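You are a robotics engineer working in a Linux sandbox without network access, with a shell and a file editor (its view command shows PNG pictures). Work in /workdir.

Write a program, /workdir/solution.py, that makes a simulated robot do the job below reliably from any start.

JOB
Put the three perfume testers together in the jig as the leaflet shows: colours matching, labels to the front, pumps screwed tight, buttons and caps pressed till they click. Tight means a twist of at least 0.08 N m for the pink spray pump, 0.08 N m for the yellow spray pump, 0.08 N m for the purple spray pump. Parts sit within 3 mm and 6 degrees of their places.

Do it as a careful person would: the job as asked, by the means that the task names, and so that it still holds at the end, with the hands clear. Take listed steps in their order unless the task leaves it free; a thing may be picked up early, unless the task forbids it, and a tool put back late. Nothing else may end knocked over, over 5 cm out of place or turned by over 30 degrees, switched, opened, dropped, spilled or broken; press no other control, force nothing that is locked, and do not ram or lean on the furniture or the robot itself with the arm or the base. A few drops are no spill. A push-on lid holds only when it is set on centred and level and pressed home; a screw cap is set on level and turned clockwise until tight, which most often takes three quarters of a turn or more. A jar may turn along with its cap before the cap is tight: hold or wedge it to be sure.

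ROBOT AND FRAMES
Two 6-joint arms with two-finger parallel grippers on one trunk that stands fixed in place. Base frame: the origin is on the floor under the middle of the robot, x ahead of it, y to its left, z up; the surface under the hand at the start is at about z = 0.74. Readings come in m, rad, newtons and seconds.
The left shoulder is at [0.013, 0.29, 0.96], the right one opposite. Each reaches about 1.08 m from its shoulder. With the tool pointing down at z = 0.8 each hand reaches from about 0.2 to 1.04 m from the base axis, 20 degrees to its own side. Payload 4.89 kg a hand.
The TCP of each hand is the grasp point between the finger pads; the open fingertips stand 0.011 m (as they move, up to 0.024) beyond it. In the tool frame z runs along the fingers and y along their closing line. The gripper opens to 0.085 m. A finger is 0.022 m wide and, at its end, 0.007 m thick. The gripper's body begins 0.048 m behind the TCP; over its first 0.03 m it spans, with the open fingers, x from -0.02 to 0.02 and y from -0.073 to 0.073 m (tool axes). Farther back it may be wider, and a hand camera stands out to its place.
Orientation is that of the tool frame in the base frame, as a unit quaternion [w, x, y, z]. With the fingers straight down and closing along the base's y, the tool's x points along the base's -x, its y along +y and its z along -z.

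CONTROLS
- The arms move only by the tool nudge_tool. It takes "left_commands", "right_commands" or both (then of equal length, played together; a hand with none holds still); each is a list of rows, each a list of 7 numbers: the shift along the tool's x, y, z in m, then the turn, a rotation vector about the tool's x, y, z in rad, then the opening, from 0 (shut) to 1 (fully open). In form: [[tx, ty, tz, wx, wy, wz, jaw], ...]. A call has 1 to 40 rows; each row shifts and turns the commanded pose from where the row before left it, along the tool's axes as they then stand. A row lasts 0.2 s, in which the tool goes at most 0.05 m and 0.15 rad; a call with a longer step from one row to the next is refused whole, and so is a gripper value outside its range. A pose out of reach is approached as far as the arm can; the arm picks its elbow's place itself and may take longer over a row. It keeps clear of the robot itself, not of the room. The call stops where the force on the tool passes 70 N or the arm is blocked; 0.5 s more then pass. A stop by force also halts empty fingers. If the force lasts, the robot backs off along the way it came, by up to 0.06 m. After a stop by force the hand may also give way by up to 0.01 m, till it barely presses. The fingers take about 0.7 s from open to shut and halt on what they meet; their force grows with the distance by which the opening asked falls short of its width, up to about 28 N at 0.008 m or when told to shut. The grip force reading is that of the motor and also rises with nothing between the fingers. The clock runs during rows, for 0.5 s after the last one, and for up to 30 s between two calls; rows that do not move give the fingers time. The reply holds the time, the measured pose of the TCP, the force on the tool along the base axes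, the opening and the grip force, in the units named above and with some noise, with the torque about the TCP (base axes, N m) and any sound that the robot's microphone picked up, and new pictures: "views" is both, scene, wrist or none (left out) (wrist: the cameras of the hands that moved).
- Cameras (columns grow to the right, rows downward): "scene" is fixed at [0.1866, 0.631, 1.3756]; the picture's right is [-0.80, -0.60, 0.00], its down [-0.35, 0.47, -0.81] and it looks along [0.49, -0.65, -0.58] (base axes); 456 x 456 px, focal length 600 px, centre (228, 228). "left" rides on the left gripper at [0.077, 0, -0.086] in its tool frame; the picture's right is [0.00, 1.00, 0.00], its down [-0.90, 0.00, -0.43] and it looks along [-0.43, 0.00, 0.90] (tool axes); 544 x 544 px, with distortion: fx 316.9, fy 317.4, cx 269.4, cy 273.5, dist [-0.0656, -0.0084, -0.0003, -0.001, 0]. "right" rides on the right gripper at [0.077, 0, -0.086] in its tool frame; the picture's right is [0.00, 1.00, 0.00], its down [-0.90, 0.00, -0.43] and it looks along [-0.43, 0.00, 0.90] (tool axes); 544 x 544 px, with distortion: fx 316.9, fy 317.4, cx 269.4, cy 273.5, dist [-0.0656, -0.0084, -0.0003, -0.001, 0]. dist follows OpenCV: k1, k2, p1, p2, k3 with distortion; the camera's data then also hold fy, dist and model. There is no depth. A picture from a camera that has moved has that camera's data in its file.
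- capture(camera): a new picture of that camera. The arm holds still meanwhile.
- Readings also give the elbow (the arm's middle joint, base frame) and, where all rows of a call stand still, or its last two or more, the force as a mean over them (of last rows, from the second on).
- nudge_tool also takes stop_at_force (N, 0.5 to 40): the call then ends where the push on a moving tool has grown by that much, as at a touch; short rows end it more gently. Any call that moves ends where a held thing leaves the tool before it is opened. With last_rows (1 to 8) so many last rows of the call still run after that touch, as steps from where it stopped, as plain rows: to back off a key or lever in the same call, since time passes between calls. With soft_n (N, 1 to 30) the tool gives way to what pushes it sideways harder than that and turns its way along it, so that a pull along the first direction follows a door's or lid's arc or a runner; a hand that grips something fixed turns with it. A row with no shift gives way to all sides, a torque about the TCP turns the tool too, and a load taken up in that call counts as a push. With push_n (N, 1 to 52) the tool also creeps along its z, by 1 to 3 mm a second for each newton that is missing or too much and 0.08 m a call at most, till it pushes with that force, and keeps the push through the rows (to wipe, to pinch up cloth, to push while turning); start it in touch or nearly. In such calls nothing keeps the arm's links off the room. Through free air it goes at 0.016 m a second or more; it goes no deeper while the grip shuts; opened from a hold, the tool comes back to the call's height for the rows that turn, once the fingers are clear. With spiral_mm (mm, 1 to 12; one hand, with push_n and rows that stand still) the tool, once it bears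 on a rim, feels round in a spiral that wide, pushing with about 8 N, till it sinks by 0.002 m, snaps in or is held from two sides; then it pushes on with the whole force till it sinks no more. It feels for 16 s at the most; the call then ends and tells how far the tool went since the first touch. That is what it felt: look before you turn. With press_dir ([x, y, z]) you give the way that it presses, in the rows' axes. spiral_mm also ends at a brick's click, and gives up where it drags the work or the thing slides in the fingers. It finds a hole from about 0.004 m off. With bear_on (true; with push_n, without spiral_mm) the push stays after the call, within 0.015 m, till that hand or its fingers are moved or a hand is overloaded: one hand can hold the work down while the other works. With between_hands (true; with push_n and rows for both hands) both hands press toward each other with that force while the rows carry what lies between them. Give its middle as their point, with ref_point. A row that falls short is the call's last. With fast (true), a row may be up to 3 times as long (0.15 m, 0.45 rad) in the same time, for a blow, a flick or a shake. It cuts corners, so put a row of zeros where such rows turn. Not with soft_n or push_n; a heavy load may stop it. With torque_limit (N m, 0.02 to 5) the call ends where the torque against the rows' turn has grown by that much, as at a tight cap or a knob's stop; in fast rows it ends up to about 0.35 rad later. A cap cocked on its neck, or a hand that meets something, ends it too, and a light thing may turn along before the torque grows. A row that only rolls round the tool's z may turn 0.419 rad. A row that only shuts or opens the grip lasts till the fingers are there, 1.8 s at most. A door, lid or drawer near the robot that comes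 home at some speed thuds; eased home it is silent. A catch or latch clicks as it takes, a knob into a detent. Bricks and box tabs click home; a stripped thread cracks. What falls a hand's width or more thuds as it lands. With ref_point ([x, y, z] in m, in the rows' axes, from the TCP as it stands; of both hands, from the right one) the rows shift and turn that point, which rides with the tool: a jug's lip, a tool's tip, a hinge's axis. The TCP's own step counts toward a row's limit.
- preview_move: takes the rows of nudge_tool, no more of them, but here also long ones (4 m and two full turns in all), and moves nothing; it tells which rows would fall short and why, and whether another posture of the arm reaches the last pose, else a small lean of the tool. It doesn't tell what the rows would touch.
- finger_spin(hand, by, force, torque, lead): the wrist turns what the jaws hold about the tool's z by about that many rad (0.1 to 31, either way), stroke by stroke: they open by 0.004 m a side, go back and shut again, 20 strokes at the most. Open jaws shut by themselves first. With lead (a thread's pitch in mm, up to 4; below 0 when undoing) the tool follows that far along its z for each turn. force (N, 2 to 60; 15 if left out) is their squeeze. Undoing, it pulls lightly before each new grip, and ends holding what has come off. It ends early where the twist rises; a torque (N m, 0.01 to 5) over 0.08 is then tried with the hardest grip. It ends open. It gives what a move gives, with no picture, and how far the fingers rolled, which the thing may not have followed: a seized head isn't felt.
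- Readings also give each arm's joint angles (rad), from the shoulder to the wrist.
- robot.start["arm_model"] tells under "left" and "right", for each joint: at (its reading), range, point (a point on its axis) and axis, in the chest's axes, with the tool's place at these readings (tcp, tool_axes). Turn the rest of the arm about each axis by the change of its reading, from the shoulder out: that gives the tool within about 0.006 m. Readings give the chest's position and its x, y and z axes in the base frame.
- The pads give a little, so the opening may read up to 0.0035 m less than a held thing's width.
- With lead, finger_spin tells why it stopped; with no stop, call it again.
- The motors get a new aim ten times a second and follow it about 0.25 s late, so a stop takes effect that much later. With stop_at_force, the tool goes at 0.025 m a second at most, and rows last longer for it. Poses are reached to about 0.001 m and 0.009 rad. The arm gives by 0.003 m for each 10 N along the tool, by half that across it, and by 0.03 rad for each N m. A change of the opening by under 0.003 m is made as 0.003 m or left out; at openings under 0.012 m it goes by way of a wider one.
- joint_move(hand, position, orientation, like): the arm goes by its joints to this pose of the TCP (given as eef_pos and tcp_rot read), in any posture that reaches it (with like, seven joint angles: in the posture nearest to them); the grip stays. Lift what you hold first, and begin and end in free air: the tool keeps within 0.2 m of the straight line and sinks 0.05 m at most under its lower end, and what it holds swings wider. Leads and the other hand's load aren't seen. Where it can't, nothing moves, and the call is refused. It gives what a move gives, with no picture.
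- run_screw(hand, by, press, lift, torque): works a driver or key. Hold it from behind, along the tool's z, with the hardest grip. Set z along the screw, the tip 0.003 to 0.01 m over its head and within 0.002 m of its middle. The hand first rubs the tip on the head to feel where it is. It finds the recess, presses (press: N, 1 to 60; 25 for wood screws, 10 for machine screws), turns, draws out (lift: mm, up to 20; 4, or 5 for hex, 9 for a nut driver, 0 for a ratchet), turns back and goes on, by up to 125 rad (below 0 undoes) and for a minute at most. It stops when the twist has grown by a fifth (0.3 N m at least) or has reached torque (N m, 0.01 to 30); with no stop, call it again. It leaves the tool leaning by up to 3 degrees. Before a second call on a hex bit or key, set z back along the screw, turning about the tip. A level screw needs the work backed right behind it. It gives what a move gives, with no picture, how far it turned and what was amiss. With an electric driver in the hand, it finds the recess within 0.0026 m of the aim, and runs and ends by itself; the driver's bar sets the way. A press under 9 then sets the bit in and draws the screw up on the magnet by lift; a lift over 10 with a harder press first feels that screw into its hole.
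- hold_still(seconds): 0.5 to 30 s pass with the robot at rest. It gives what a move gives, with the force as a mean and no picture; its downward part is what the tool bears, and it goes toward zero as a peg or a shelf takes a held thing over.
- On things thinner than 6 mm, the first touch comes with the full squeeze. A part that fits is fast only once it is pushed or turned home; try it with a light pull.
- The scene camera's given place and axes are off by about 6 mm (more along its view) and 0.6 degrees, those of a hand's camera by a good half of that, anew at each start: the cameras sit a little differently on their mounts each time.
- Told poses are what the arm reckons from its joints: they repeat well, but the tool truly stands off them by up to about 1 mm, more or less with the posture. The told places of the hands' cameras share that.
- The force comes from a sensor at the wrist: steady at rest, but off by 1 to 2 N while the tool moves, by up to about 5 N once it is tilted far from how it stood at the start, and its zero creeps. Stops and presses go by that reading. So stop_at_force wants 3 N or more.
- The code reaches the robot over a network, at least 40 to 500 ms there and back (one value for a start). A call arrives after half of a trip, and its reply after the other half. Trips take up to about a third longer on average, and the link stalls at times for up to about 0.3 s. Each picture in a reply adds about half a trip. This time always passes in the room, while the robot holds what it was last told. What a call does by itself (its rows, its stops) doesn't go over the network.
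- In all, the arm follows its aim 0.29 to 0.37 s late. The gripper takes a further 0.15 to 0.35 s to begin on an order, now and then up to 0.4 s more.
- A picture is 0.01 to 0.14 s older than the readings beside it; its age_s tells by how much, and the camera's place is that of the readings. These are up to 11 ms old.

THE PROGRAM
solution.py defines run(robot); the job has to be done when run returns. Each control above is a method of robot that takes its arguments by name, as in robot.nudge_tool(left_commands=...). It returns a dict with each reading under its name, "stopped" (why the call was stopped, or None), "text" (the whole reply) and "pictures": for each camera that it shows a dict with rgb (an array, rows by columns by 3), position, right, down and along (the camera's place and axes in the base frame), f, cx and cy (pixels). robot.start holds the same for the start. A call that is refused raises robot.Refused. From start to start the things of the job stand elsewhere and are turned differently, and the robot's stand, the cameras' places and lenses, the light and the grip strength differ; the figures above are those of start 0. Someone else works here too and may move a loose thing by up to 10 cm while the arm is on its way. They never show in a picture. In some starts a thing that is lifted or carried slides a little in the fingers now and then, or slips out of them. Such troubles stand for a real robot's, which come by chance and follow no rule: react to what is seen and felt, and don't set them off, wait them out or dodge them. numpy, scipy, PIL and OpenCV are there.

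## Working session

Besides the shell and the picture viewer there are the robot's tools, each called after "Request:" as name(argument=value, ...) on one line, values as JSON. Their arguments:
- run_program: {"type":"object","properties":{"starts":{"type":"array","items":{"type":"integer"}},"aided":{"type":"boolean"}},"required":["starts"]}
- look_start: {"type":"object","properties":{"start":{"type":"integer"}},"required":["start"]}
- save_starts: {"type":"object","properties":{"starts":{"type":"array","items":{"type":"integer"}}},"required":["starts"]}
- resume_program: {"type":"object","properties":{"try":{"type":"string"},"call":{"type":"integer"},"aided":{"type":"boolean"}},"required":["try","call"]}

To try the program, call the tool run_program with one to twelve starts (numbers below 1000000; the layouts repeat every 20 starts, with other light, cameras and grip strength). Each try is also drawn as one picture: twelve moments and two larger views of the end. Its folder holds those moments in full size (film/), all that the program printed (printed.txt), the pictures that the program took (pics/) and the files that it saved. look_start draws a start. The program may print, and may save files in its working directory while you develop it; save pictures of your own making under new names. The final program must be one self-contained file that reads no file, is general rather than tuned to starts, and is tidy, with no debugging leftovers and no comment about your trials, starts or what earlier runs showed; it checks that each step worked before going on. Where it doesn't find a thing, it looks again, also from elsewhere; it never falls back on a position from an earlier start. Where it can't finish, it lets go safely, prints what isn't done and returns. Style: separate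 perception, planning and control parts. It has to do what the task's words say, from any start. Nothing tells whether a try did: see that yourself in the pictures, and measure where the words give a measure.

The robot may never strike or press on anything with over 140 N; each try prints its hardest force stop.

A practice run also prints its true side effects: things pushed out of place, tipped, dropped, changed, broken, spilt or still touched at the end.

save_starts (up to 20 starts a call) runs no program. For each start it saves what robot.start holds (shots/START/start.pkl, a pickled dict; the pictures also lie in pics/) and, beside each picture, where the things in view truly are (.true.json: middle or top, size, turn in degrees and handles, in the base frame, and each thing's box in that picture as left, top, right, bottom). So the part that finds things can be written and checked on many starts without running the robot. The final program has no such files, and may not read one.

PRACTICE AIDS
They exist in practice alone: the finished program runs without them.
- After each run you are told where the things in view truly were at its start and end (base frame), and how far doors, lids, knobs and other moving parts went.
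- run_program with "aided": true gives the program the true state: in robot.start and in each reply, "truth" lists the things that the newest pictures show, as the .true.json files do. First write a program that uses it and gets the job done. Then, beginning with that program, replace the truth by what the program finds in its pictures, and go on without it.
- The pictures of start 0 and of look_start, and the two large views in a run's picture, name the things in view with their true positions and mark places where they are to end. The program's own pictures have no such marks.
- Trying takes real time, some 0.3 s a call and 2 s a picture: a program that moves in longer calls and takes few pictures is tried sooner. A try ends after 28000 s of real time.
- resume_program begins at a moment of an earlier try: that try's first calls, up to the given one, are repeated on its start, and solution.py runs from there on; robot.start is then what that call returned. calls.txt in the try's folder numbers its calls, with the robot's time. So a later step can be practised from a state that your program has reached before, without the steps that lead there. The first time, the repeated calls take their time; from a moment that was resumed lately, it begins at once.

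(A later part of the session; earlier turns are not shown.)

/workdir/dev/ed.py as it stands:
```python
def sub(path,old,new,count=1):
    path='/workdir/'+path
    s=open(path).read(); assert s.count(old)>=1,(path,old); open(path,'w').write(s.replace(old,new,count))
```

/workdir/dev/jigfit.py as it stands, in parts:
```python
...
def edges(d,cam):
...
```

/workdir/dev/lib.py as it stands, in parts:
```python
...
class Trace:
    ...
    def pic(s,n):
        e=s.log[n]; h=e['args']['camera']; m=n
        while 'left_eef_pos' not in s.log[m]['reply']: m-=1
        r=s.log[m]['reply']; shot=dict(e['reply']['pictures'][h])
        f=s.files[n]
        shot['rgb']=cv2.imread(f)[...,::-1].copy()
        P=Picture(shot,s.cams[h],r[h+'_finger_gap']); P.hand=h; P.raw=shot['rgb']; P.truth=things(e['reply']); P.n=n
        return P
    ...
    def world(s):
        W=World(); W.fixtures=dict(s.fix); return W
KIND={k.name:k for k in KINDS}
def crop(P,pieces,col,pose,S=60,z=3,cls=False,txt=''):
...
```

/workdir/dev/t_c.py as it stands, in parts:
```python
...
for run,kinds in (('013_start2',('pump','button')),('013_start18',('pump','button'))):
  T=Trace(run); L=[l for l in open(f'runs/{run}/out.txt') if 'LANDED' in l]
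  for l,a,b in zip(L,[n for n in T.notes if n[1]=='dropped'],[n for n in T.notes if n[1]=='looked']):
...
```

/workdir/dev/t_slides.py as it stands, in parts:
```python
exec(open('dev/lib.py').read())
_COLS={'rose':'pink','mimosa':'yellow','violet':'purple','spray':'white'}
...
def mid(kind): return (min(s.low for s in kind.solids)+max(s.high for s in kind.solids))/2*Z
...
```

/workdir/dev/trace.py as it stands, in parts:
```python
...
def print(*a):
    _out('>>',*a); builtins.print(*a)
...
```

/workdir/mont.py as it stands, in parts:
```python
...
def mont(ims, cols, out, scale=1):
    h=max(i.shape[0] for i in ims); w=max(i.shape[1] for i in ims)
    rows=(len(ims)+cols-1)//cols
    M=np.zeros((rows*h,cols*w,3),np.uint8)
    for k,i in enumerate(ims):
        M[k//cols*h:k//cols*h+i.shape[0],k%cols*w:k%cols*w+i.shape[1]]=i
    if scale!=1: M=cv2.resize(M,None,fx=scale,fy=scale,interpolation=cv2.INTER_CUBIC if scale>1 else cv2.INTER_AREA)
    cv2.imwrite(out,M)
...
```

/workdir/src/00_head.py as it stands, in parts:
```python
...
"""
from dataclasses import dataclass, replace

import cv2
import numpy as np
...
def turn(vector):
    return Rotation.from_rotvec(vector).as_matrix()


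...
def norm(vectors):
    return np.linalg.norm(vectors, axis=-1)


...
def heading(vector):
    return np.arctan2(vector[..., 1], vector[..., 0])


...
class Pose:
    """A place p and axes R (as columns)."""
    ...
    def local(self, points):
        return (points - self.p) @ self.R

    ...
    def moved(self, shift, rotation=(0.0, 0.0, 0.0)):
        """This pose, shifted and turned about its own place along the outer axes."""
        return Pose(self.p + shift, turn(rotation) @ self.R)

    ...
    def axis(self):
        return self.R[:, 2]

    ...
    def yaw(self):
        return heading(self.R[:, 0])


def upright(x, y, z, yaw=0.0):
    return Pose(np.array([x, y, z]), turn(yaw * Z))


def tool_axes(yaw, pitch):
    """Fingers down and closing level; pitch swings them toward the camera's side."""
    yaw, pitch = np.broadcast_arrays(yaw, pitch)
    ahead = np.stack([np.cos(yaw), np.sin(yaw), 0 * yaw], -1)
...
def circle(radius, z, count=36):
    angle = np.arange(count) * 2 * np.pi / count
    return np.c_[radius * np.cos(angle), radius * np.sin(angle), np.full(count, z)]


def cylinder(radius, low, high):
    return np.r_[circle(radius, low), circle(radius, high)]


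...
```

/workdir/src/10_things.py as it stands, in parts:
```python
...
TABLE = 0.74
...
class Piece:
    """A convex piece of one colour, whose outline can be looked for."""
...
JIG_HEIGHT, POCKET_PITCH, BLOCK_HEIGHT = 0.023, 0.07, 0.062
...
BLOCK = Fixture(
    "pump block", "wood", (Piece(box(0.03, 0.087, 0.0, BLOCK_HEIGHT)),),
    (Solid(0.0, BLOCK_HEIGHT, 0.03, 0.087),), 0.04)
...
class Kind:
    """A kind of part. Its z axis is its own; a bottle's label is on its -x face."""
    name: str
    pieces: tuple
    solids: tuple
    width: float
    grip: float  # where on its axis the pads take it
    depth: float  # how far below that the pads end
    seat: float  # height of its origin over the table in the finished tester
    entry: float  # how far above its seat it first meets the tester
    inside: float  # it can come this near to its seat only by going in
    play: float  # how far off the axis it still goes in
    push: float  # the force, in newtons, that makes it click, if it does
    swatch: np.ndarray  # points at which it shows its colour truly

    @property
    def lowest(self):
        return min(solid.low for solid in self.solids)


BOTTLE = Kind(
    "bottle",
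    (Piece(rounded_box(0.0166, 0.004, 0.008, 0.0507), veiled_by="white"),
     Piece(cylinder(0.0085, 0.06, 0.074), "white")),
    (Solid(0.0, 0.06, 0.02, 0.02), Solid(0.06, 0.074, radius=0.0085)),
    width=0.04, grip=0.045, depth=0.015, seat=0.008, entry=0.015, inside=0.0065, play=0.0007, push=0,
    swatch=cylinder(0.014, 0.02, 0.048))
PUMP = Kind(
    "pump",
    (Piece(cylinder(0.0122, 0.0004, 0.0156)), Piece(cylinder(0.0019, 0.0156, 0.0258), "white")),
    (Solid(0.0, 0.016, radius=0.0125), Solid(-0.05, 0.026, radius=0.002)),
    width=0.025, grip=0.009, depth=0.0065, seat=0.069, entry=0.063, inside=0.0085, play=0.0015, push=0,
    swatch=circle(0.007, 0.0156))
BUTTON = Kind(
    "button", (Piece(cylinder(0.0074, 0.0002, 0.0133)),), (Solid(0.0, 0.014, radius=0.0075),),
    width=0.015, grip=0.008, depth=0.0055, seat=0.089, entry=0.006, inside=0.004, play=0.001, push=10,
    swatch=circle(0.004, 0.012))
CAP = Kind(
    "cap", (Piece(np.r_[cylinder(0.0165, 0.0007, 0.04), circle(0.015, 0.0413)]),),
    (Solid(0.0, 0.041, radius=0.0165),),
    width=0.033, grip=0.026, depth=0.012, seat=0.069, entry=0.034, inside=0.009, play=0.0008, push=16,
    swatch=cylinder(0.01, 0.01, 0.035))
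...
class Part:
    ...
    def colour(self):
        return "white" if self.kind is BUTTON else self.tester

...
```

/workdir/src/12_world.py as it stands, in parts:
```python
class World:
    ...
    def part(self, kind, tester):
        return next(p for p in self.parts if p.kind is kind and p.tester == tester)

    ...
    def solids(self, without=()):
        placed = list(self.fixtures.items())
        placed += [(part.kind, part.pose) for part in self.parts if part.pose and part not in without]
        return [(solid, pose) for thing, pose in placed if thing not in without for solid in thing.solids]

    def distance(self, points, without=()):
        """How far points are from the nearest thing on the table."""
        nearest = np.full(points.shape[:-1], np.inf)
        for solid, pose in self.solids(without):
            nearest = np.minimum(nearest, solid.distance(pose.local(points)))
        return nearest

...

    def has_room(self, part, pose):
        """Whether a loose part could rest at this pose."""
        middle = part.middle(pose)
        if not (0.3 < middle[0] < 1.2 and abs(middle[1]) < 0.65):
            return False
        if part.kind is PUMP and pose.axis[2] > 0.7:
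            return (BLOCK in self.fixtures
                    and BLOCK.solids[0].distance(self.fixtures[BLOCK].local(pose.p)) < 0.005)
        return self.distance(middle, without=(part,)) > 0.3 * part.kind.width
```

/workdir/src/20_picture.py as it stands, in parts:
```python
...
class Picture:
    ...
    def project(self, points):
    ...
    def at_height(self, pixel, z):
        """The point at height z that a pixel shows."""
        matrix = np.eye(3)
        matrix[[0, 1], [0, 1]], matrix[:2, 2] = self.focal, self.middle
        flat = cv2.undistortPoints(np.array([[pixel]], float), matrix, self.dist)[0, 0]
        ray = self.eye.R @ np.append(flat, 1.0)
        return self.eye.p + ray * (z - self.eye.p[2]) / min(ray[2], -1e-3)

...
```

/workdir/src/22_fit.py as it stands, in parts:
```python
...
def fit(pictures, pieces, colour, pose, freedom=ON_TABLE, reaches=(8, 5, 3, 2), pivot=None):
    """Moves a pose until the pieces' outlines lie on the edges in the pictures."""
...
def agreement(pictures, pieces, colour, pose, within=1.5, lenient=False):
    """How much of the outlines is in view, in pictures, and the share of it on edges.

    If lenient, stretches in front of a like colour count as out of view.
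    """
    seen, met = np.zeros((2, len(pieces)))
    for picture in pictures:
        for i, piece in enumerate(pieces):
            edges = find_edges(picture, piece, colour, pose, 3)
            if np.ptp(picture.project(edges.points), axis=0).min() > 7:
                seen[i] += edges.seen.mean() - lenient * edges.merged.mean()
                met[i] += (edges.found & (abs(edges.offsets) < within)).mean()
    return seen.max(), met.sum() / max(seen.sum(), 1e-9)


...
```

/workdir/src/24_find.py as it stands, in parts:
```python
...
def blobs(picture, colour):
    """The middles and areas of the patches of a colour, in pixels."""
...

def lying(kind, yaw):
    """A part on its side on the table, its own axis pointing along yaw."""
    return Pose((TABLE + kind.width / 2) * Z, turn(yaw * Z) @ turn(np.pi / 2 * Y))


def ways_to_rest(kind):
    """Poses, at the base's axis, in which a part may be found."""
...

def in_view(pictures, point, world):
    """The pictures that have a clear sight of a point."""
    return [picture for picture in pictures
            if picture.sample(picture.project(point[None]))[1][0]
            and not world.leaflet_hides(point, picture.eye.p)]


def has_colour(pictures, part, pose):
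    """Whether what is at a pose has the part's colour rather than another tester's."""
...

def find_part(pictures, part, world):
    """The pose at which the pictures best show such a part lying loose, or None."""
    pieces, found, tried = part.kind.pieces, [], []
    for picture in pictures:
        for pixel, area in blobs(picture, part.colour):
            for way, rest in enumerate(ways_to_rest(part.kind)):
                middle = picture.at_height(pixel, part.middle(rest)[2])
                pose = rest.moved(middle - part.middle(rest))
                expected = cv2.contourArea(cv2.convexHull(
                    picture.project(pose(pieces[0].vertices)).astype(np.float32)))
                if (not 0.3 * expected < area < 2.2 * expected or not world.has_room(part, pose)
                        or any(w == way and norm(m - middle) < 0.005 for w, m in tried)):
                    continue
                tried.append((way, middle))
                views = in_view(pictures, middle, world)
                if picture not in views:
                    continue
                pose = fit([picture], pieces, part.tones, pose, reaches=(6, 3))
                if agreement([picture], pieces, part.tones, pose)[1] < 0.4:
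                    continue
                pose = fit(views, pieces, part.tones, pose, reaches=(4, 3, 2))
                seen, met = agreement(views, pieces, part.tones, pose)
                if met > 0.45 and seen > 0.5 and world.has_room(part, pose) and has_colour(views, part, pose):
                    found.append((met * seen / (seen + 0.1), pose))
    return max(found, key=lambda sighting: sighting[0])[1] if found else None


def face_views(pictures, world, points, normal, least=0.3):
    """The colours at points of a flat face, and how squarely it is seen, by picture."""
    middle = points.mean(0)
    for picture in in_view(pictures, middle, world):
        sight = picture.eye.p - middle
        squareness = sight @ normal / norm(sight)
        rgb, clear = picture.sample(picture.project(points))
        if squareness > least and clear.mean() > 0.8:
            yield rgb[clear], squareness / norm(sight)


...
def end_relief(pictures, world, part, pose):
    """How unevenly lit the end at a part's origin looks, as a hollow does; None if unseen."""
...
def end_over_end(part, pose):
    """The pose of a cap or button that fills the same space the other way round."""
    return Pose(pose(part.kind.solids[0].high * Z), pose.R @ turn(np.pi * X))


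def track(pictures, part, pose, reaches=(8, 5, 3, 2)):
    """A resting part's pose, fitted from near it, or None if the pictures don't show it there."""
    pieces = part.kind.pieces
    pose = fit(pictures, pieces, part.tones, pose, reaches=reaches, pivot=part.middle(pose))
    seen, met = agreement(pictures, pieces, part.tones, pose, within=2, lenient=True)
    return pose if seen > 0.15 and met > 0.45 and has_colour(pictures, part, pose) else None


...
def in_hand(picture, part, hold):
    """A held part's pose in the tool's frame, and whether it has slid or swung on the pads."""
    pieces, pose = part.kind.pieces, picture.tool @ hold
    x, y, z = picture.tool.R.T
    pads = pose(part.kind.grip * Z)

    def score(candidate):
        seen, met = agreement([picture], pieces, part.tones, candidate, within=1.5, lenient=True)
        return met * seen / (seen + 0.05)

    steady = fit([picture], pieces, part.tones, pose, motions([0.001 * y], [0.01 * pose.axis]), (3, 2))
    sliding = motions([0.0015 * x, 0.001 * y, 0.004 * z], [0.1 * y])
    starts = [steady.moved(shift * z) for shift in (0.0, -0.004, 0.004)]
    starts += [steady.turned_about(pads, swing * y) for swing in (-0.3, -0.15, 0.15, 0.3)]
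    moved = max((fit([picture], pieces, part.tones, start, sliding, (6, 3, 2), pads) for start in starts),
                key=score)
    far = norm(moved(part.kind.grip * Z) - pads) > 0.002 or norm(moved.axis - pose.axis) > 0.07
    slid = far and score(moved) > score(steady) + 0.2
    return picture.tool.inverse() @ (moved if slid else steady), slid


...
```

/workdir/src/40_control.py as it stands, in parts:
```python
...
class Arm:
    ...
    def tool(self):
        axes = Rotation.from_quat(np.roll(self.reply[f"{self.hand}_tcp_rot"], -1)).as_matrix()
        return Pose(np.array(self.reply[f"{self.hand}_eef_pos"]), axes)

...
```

View /workdir/v/a.png

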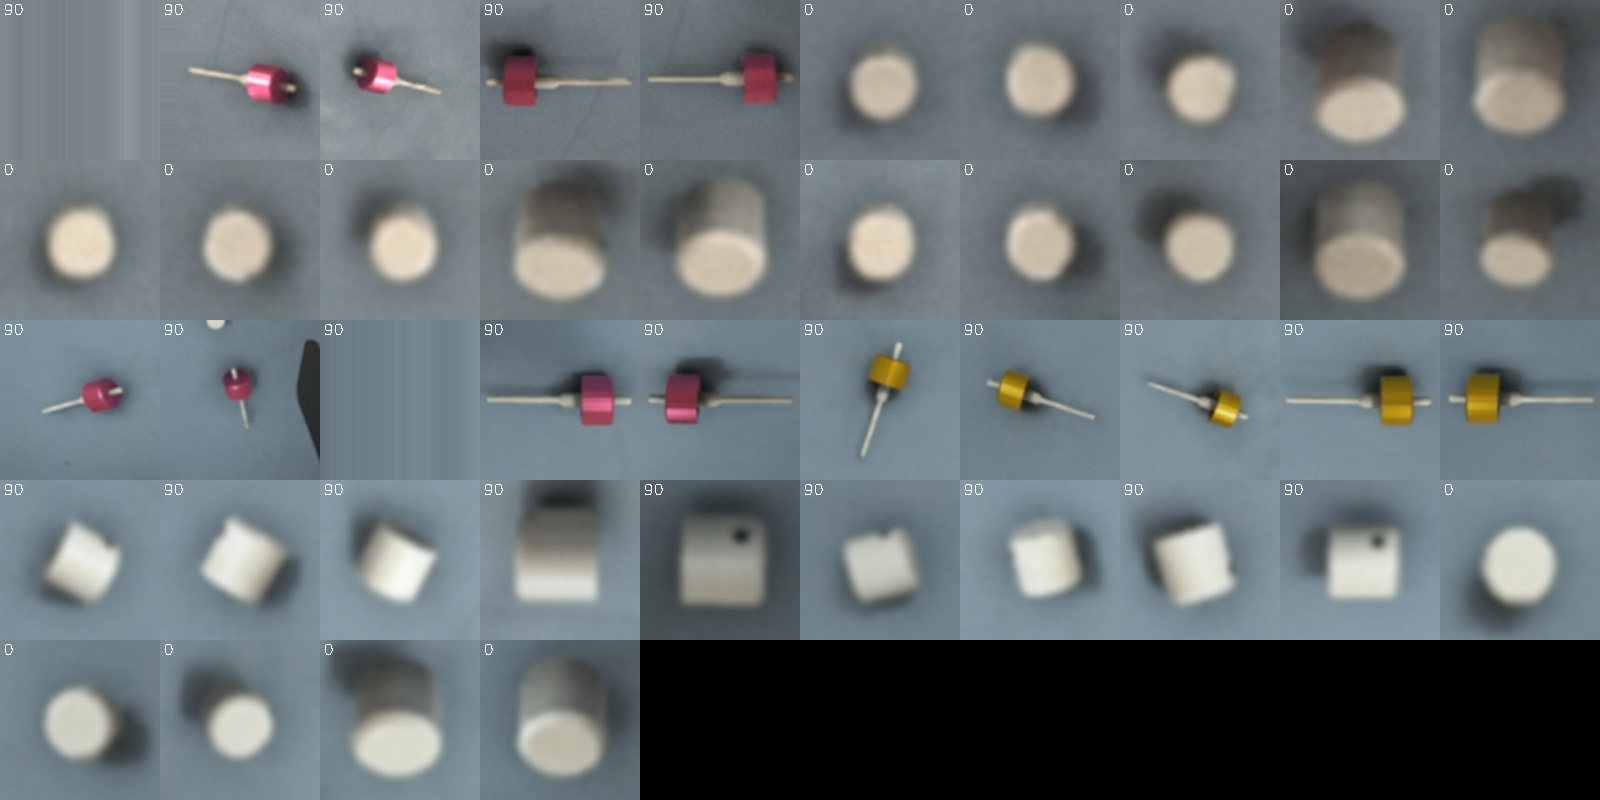

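```bash
cd /workdir; python3 - <<'E'
exec(open('dev/ed.py').read())
# ---- geometry
sub('src/00_head.py','''        return heading(self.R[:, 0])
''','''        return heading(self.R[:, 0])

    @property
    def stands(self):
        return self.R[2, 2] > 0.7

    @property
    def lies(self):
        return abs(self.R[2, 2]) <= 0.7
''')
sub('src/00_head.py',"from dataclasses import dataclass, replace\n","from dataclasses import dataclass, replace\nfrom itertools import islice\n")
# ---- things
sub('src/10_things.py','''    swatch: np.ndarray  # points at which it shows its colour truly

    @property
    def lowest(self):
        return min(solid.low for solid in self.solids)
''','''    swatch: np.ndarray  # points at which it shows its colour truly
    underside: tuple = ()  # pieces that are hidden while it stands

    @property
    def height(self):
        return self.solids[0].high

    @property
    def lowest(self):
        return min(solid.low for solid in self.solids)

    def shown(self, pose):
        return self.pieces + (self.underside if pose.lies else ())

    def support(self, pose):
        """The height of what it rests on."""
        return pose.p[2] - (0.0 if pose.stands else self.width / 2 if pose.lies else self.height)
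''')
sub('src/10_things.py',"    swatch=circle(0.007, 0.0156))","    swatch=circle(0.007, 0.0156), underside=(Piece(cylinder(0.0016, -0.05, -0.012), \"white\"),))")
s=open('src/12_world.py').read(); s=s[:s.index('    def has_room')]
s+='''    def has_room(self, part, pose):
        """Whether a loose part could rest at this pose."""
        middle = part.middle(pose)
        if not (0.2 < middle[0] < 1.2 and abs(middle[1]) < 0.75):
            return False
        if part.kind.support(pose) > TABLE + BLOCK_HEIGHT / 2:
            over_block = self.fixtures[BLOCK].local(middle) * (X + Y)
            if BLOCK.solids[0].distance(over_block) > 0.005:
                return False
        return self.distance(middle, without=(part,)) > 0.2 * part.kind.width


'''
open('src/12_world.py','w').write(s)
# ---- find
s=open('src/24_find.py').read(); a=s.index('def lying('); b=s.index('def in_view(')
s=s[:a]+'''def ways_to_rest(kind, upset):
    """Poses, at the base's axis, in which a part may be found; more of them if it may be upset."""
    yaws, level = np.arange(12) * np.pi / 6, TABLE + (BLOCK_HEIGHT if kind is PUMP else 0.0)
    ways = [upright(0, 0, level, yaw) for yaw in yaws[:3 if kind is BOTTLE else 1]]
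    if upset or kind is CAP:
        ways += [Pose((support + kind.width / 2) * Z, turn(yaw * Z) @ turn(np.pi / 2 * Y))
                 for yaw in yaws[:6 if kind in (BUTTON, CAP) else 12] for support in {TABLE, level}]
    return ways


'''+s[b:]
a=s.index('def find_part('); b=s.index('def face_views(')
s=s[:a]+'''def guesses(picture, part, world, upset):
    """Rough poses at which a part would account for a patch of its colour."""
    for pixel, area in blobs(picture, part.colour):
        for way, rest in enumerate(ways_to_rest(part.kind, upset)):
            pose = rest.moved(picture.at_height(pixel, part.middle(rest)[2]) - part.middle(rest))
            corners = picture.project(pose(part.kind.pieces[0].vertices)).astype(np.float32)
            if 0.3 < area / (cv2.contourArea(cv2.convexHull(corners)) + 1) < 2.2 and world.has_room(part, pose):
                yield way, pose


def find_part(pictures, part, world, upset=True):
    """The pose at which the pictures best show such a part lying loose, or None."""
    best, found, tried = 0.0, None, []
    for picture in pictures:
        for way, pose in guesses(picture, part, world, upset):
            middle, pieces = part.middle(pose), part.kind.shown(pose)
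            views = in_view(pictures, middle, world)
            if picture not in views or any(w == way and norm(m - middle) < 0.005 for w, m in tried):
                continue
            tried.append((way, middle))
            pose = fit([picture], pieces, part.tones, pose, reaches=(9, 5, 3), pivot=middle)
            if agreement([picture], pieces, part.tones, pose)[1] < 0.4:
                continue
            pose = fit(views, pieces, part.tones, pose, reaches=(4, 3, 2), pivot=middle)
            seen, met = agreement(views, pieces, part.tones, pose)
            score = (met + agreement(views, pieces, part.tones, pose, within=0.7)[1]) * seen / (seen + 0.1)
            if (score > best and met > 0.45 and seen > 0.5
                    and world.has_room(part, pose) and has_colour(views, part, pose)):
                best, found = score, pose
    return found


'''+s[b:]
s=s.replace("pose(part.kind.solids[0].high * Z)","pose(part.kind.height * Z)")
s=s.replace('''    pieces = part.kind.pieces
    pose = fit(pictures, pieces''','''    pieces = part.kind.shown(pose)
    pose = fit(pictures, pieces''')
s=s.replace('''    pieces, pose = part.kind.pieces, picture.tool @ hold
    x, y, z = picture.tool.R.T
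    pads = pose(part.kind.grip * Z)
''','''    pose, (x, y, z) = picture.tool @ hold, picture.tool.R.T
    pieces, pads = part.kind.shown(pose), pose(part.kind.grip * Z)
''')
open('src/24_find.py','w').write(s)
sub('src/22_fit.py',"if np.ptp(picture.project(edges.points), axis=0).min() > 7:","if np.ptp(picture.project(edges.points), axis=0).max() > 12:")
E
cat > dev/t_drop.py <<'E'
exec(open('dev/lib.py').read())
from t_slides import true_of, mid
import time
ims=[]
for run in sys.argv[1:]:
  T=Trace(run); W=T.world(); L=[l for l in open(f'runs/{run}/out.txt') if 'LANDED' in l]
  sv=[T.pic(n) for n in T.shots[:8]]
  for p in W.parts: p.pose=find_part(sv,p,W,False)
  for l,a,b in zip(L,[n for n in T.notes if n[1]=='dropped'],[n for n in T.notes if n[1]=='looked']):
    t=eval(l[l.index('{'):l.index('}')+1]); part=W.part(KIND[a[2]],a[3]); part.pose=None
    ns=[n for n in T.shots if a[0]<=n<=b[0]]; V=[T.pic(n) for n in ns]
    t0=time.time(); pose=find_part(V[:3],part,W); dt=time.time()-t0
    if pose is None: pose=find_part(V,part,W); dt=-1
    if pose is None: print(run,part,'NOT FOUND',t['tilt']); part.pose=upright(*t['centre'][:2],TABLE); continue
    part.pose=pose; e=(pose(mid(part.kind))-t['centre'])*1000
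    rel=[end_relief(V,W,part,q) for q in (pose,end_over_end(part,pose))] if part.kind in(CAP,BUTTON) else ''
    print(run,a[2],a[3],'tilt',round(np.degrees(np.arccos(pose.axis[2]))),t['tilt'],e.round(1),f'{dt:.1f}s',[r and round(r,2) for r in rel],[tuple(np.round(agreement([P],part.kind.shown(pose),part.tones,pose),2).tolist()) for P in V[:3]])
    if pose.lies and part.kind is not CAP or t['tilt']>100: ims.append(crop(V[-1] if t['tilt']<100 else V[1],part.kind.shown(pose),part.tones,pose,S=60,z=2,txt=run[4:]))
mont(ims,6,'v/a.png')
E
python3 dev/t_drop.py 013_start2 013_start18 013_start4 013_start14
```

```text
013_start2 pump pink tilt 90 90 [0.8 1.  0.5] 0.4s [] [(0.0, 0.0), (1.0, 0.88), (1.0, 0.93)]
013_start2 pump purple tilt 90 90 [0.8 0.8 0.5] 0.4s [] [(1.0, 0.95), (1.0, 0.98), (1.0, 0.95)]
013_start2 button pink tilt 0 0 [-0.2  0.7  0. ] 0.4s [None, np.float64(0.1)] [(1.0, 0.72), (1.0, 0.89), (1.0, 0.72)]
013_start2 button yellow tilt 0 0 [-0.5  0.2  0. ] 0.5s [None, np.float64(0.12)] [(1.0, 0.78), (1.0, 0.78), (1.0, 0.83)]
013_start2 button purple tilt 0 0 [0.1 0.3 0. ] 0.5s [None, np.float64(0.11)] [(1.0, 0.89), (1.0, 0.78), (1.0, 0.72)]
013_start2 cap pink tilt 90 90 [ 1.  -0.  -0.5] 0.1s [None, None] [(1.0, 1.0), (1.0, 1.0), (1.0, 1.0)]
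013_start2 cap yellow tilt 90 90 [ 1.3  0.  -0.5] 0.1s [None, None] [(1.0, 1.0), (1.0, 1.0), (1.0, 1.0)]
013_start2 cap purple tilt 90 90 [ 2.2 -0.2 -0.5] 0.1s [None, np.float64(0.15)] [(1.0, 0.98), (1.0, 1.0), (0.0, 0.0)]/workdir/dev/t_drop.py:17: RuntimeWarning: invalid value encountered in arccos
  print(run,a[2],a[3],'tilt',round(np.degrees(np.arccos(pose.axis[2]))),t['tilt'],e.round(1),f'{dt:.1f}s',[r and round(r,2) for r in rel],[tuple(np.round(agreement([P],part.kind.shown(pose),part.tones,pose),2).tolist()) for P in V[:3]])
Traceback (most recent call last):
  File "/workdir/dev/t_drop.py", line 17, in <module>
    print(run,a[2],a[3],'tilt',round(np.degrees(np.arccos(pose.axis[2]))),t['tilt'],e.round(1),f'{dt:.1f}s',[r and round(r,2) for r in rel],[tuple(np.round(agreement([P],part.kind.shown(pose),part.tones,pose),2).tolist()) for P in V[:3]])
                               ~~~~~^^^^^^^^^^^^^^^^^^^^^^^^^^^^^^^^^^^^^
ValueError: cannot convert float NaN to integer
```

View /workdir/v/a.png

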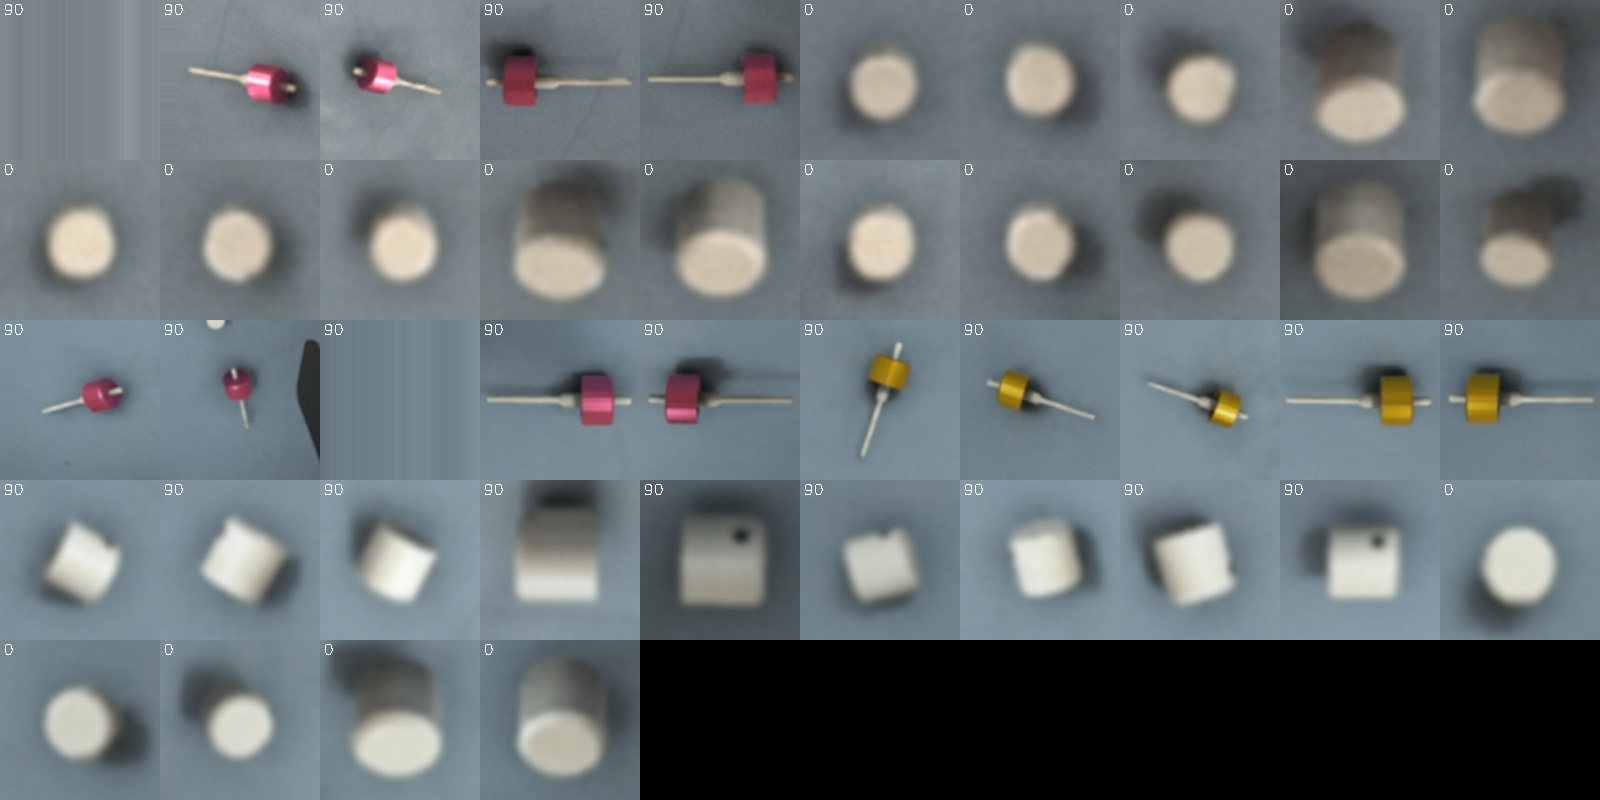

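```bash
cd /workdir && ls && cat build.sh && wc -l src/* && cat src/00_head.py src/10_things.py src/12_world.py
```

```text
build.sh
dev
mont.py
pics
runs
shots
solution.py
src
src_old_011
start0
v
#!/bin/bash
# ./build.sh dev  -> solution.py with tracing ; ./build.sh -> clean solution.py (note(...) lines removed)
cd /workdir
if [ "$1" = dev ]; then cat src/*.py dev/trace.py > solution.py; else cat src/*.py | grep -v '^ *note(' > solution.py; fi
python3 -c "import ast;ast.parse(open('solution.py').read())" && wc -l solution.py
  127 src/00_head.py
  170 src/10_things.py
   48 src/12_world.py
  105 src/20_picture.py
  133 src/22_fit.py
  200 src/24_find.py
  273 src/30_plan.py
  170 src/40_control.py
  189 src/45_scout.py
  192 src/50_job.py
 1607 total
"""Assembles three perfume testers in their jig: bottles, pumps, buttons, caps.

Parts of this file: geometry, the things of the job, perception, planning,
control, and the job itself. Lengths are in metres, angles in radians.
"""
from dataclasses import dataclass, replace
from itertools import islice

import cv2
import numpy as np
from scipy.spatial.transform import Rotation

# ---------------------------------------------------------------------------
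# Geometry
# ---------------------------------------------------------------------------

X, Y, Z = np.eye(3)
HANDS = ("left", "right")


def turn(vector):
    return Rotation.from_rotvec(vector).as_matrix()


def turn_vector(matrix):
    return Rotation.from_matrix(matrix).as_rotvec()


def norm(vectors):
    return np.linalg.norm(vectors, axis=-1)


def wrap(angle, period=2 * np.pi):
    return (angle + period / 2) % period - period / 2


def heading(vector):
    return np.arctan2(vector[..., 1], vector[..., 0])


def ramp(value, zero, one):
    return np.clip((value - zero) / (one - zero), 0.0, 1.0)


@dataclass(frozen=True, eq=False)
class Pose:
    """A place p and axes R (as columns)."""
    p: np.ndarray
    R: np.ndarray

    def __call__(self, points):
        return points @ self.R.T + self.p

    def __matmul__(self, other):
        return Pose(self(other.p), self.R @ other.R)

    def local(self, points):
        return (points - self.p) @ self.R

    def inverse(self):
        return Pose(-self.p @ self.R, self.R.T)

    def moved(self, shift, rotation=(0.0, 0.0, 0.0)):
        """This pose, shifted and turned about its own place along the outer axes."""
        return Pose(self.p + shift, turn(rotation) @ self.R)

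    def turned_about(self, pivot, rotation):
        return Pose(pivot + turn(rotation) @ (self.p - pivot), turn(rotation) @ self.R)

    @property
    def axis(self):
        return self.R[:, 2]

    @property
    def yaw(self):
        return heading(self.R[:, 0])

    @property
    def stands(self):
        return self.R[2, 2] > 0.7

    @property
    def lies(self):
        return abs(self.R[2, 2]) <= 0.7


def upright(x, y, z, yaw=0.0):
    return Pose(np.array([x, y, z]), turn(yaw * Z))


def tool_axes(yaw, pitch):
    """Fingers down and closing level; pitch swings them toward the camera's side."""
    yaw, pitch = np.broadcast_arrays(yaw, pitch)
    ahead = np.stack([np.cos(yaw), np.sin(yaw), 0 * yaw], -1)
    c, s = np.cos(pitch)[..., None], np.sin(pitch)[..., None]
    return np.stack([s * Z - c * ahead, np.cross(Z, ahead), -s * ahead - c * Z], -1)


def tool_pose(stance):
    """A stance is the TCP's x, y and z, then the tool's yaw and pitch."""
    return Pose(np.array(stance[:3], float), tool_axes(stance[3], stance[4]))


def raised(stance, height):
    return stance + np.array([0, 0, height, 0, 0])


def box(half_x, half_y, low, high):
    return np.array([[sx * half_x, sy * half_y, z]
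                     for sx in (-1, 1) for sy in (-1, 1) for z in (low, high)])


def circle(radius, z, count=36):
    angle = np.arange(count) * 2 * np.pi / count
    return np.c_[radius * np.cos(angle), radius * np.sin(angle), np.full(count, z)]


def cylinder(radius, low, high):
    return np.r_[circle(radius, low), circle(radius, high)]


def rounded_box(half, corner, low, high):
    arcs = circle(corner, 0.0, 12) @ turn(np.pi / 12 * Z).T
    ring = arcs + np.sign(arcs) * (half - corner)
    return np.r_[ring + low * Z, ring + high * Z]


# ---------------------------------------------------------------------------
# The things of the job, and the gripper
# ---------------------------------------------------------------------------

TABLE = 0.74
COLOURS = ("pink", "yellow", "purple")  # the leaflet's order, from the robot's left


@dataclass(frozen=True, eq=False)
class Piece:
    """A convex piece of one colour, whose outline can be looked for."""
    vertices: np.ndarray
    colour: str = "own"
    veiled_by: str = None  # a colour that may cover a part of it
    edges_above: float = -1.0  # below this height, shade blurs its outline


@dataclass(frozen=True)
class Solid:
    """An upright prism to keep clear of: a rectangle grown by a radius, maybe tapering."""
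    low: float
    high: float
    half_x: float = 0.0
    half_y: float = 0.0
    radius: float = 0.0
    taper: float = 0.0

    def distance(self, points):
        x, y, z = points[..., 0], points[..., 1], points[..., 2]
        x = (abs(x) - self.half_x + self.taper * z) / np.hypot(1, self.taper)
        side = self._corner(x, abs(y) - self.half_y) - self.radius
        return self._corner(side, np.maximum(self.low - z, z - self.high))

    def corners(self):
        return box(self.half_x + self.radius, self.half_y + self.radius, self.low, self.high)

    @staticmethod
    def _corner(a, b):
        return np.hypot(np.maximum(a, 0), np.maximum(b, 0)) + np.minimum(np.maximum(a, b), 0)


@dataclass(frozen=True, eq=False)
class Fixture:
    """A thing that is not handled. Its x axis points away from the robot."""
    name: str
    colour: str
    pieces: tuple
    solids: tuple
    plan_height: float  # the height at which it shows its ground plan best


JIG_HEIGHT, POCKET_PITCH, BLOCK_HEIGHT = 0.023, 0.07, 0.062
JIG = Fixture(
    "jig", "white", (Piece(box(0.0342, 0.1041, 0.0, JIG_HEIGHT), edges_above=JIG_HEIGHT - 1e-4),),
    (Solid(0.0, JIG_HEIGHT, 0.0346, 0.1041), Solid(0.0, 0.007, 0.011, 0.124)), 0.02)
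BLOCK = Fixture(
    "pump block", "wood", (Piece(box(0.03, 0.087, 0.0, BLOCK_HEIGHT)),),
    (Solid(0.0, BLOCK_HEIGHT, 0.03, 0.087),), 0.04)
LEAFLET = Fixture(
    "leaflet", "white",
    (Piece(np.array([[x, y, z] for x, z in ((-0.0965, 0), (0, 0.265)) for y in (-0.21, 0.21)])),),
    (Solid(0.0, 0.265, 0.0965, 0.21, 0.005, taper=0.0965 / 0.265),), 0.0)


@dataclass(frozen=True, eq=False)
class Kind:
    """A kind of part. Its z axis is its own; a bottle's label is on its -x face."""
    name: str
    pieces: tuple
    solids: tuple
    width: float
    grip: float  # where on its axis the pads take it
    depth: float  # how far below that the pads end
    seat: float  # height of its origin over the table in the finished tester
    entry: float  # how far above its seat it first meets the tester
    inside: float  # it can come this near to its seat only by going in
    play: float  # how far off the axis it still goes in
    push: float  # the force, in newtons, that makes it click, if it does
    swatch: np.ndarray  # points at which it shows its colour truly
    underside: tuple = ()  # pieces that are hidden while it stands

    @property
    def height(self):
        return self.solids[0].high

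    @property
    def lowest(self):
        return min(solid.low for solid in self.solids)

    def shown(self, pose):
        return self.pieces + (self.underside if pose.lies else ())

    def support(self, pose):
        """The height of what it rests on."""
        return pose.p[2] - (0.0 if pose.stands else self.width / 2 if pose.lies else self.height)


BOTTLE = Kind(
    "bottle",
    (Piece(rounded_box(0.0166, 0.004, 0.008, 0.0507), veiled_by="white"),
     Piece(cylinder(0.0085, 0.06, 0.074), "white")),
    (Solid(0.0, 0.06, 0.02, 0.02), Solid(0.06, 0.074, radius=0.0085)),
    width=0.04, grip=0.045, depth=0.015, seat=0.008, entry=0.015, inside=0.0065, play=0.0007, push=0,
    swatch=cylinder(0.014, 0.02, 0.048))
PUMP = Kind(
    "pump",
    (Piece(cylinder(0.0122, 0.0004, 0.0156)), Piece(cylinder(0.0019, 0.0156, 0.0258), "white")),
    (Solid(0.0, 0.016, radius=0.0125), Solid(-0.05, 0.026, radius=0.002)),
    width=0.025, grip=0.009, depth=0.0065, seat=0.069, entry=0.063, inside=0.0085, play=0.0015, push=0,
    swatch=circle(0.007, 0.0156), underside=(Piece(cylinder(0.0016, -0.05, -0.012), "white"),))
BUTTON = Kind(
    "button", (Piece(cylinder(0.0074, 0.0002, 0.0133)),), (Solid(0.0, 0.014, radius=0.0075),),
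    width=0.015, grip=0.008, depth=0.0055, seat=0.089, entry=0.006, inside=0.004, play=0.001, push=10,
    swatch=circle(0.004, 0.012))
CAP = Kind(
    "cap", (Piece(np.r_[cylinder(0.0165, 0.0007, 0.04), circle(0.015, 0.0413)]),),
    (Solid(0.0, 0.041, radius=0.0165),),
    width=0.033, grip=0.026, depth=0.012, seat=0.069, entry=0.034, inside=0.009, play=0.0008, push=16,
    swatch=cylinder(0.01, 0.01, 0.035))
KINDS = (BOTTLE, PUMP, BUTTON, CAP)  # the leaflet's order of steps


@dataclass(eq=False)
class Part:
    kind: Kind
    tester: str  # the colour of the tester that it goes into
    pose: Pose = None  # where it rests, or was picked up; None while it is not found
    lost_at: np.ndarray = None  # where it last was, if it has gone astray
    oriented: bool = False  # its label, or which end is open, has been seen
    fitted: bool = False

    def __str__(self):
        return f"{self.kind.name} of the {self.tester} tester"

    @property
    def colour(self):
        return "white" if self.kind is BUTTON else self.tester

    @property
    def tones(self):
        """The colours that it may seem to have, in shade or where it mirrors the wood."""
        if self.colour == "purple":
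            return "purple", "pink"
        return ("yellow", "wood") if self.colour == "yellow" and self.kind is not PUMP else self.colour

    def middle(self, pose=None):
        return (pose or self.pose)(self.kind.pieces[0].vertices.mean(0))

    def lose(self, pose=None):
        self.lost_at, self.pose, self.oriented, self.fitted = self.middle(pose), None, False, False


def finger_reach(gap):
    """How far the fingertips stand beyond the TCP at this opening."""
    return np.interp(gap, [0.025, 0.04, 0.06, 0.085], [0.024, 0.022, 0.0185, 0.011])


def gripper_hulls(gap):
    """Convex hulls in the tool frame that cover the gripper as its camera sees it."""
    tip = finger_reach(gap)
    hulls = [np.r_[box(0.02, 0.02, -0.07, -0.055), box(0.03, 0.04, -0.09, -0.08)]]
    for side in (-Y, Y):
        face = side * gap / 2
        knuckle = box(0.019, 0.016, tip - 0.064, tip - 0.044) + face + side * 0.016
        hulls += [box(0.011, 0.004, tip - 0.038, tip) + face + side * 0.004,
                  np.r_[box(0.009, 0.006, tip - 0.03, tip - 0.008) + face + side * 0.007, knuckle],
                  np.r_[box(0.02, 0.03, -0.09, -0.07) + side * 0.043, knuckle]]
    return hulls


class World:
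    """Where the things are, as far as it has been seen."""

    def __init__(self):
        self.fixtures = {}
        self.parts = [Part(kind, colour) for kind in KINDS for colour in COLOURS]

    def part(self, kind, tester):
        return next(p for p in self.parts if p.kind is kind and p.tester == tester)

    def pocket(self, tester, height):
        """The pose at a height over the table on the axis of a tester's pocket."""
        across = (1 - COLOURS.index(tester)) * POCKET_PITCH
        return self.fixtures[JIG] @ upright(0.0, across, height)

    def seat(self, part):
        return self.pocket(part.tester, part.kind.seat)

    def solids(self, without=()):
        placed = list(self.fixtures.items())
        placed += [(part.kind, part.pose) for part in self.parts if part.pose and part not in without]
        return [(solid, pose) for thing, pose in placed if thing not in without for solid in thing.solids]

    def distance(self, points, without=()):
        """How far points are from the nearest thing on the table."""
        nearest = np.full(points.shape[:-1], np.inf)
        for solid, pose in self.solids(without):
            nearest = np.minimum(nearest, solid.distance(pose.local(points)))
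        return nearest

    def leaflet_hides(self, point, eye):
        if LEAFLET not in self.fixtures:
            return False
        sight = self.fixtures[LEAFLET].local(np.linspace(point, eye, 40))
        return LEAFLET.solids[0].distance(sight).min() < 0.005

    def has_room(self, part, pose):
        """Whether a loose part could rest at this pose."""
        middle = part.middle(pose)
        if not (0.2 < middle[0] < 1.2 and abs(middle[1]) < 0.75):
            return False
        if part.kind.support(pose) > TABLE + BLOCK_HEIGHT / 2:
            over_block = self.fixtures[BLOCK].local(middle) * (X + Y)
            if BLOCK.solids[0].distance(over_block) > 0.005:
                return False
        return self.distance(middle, without=(part,)) > 0.2 * part.kind.width
```

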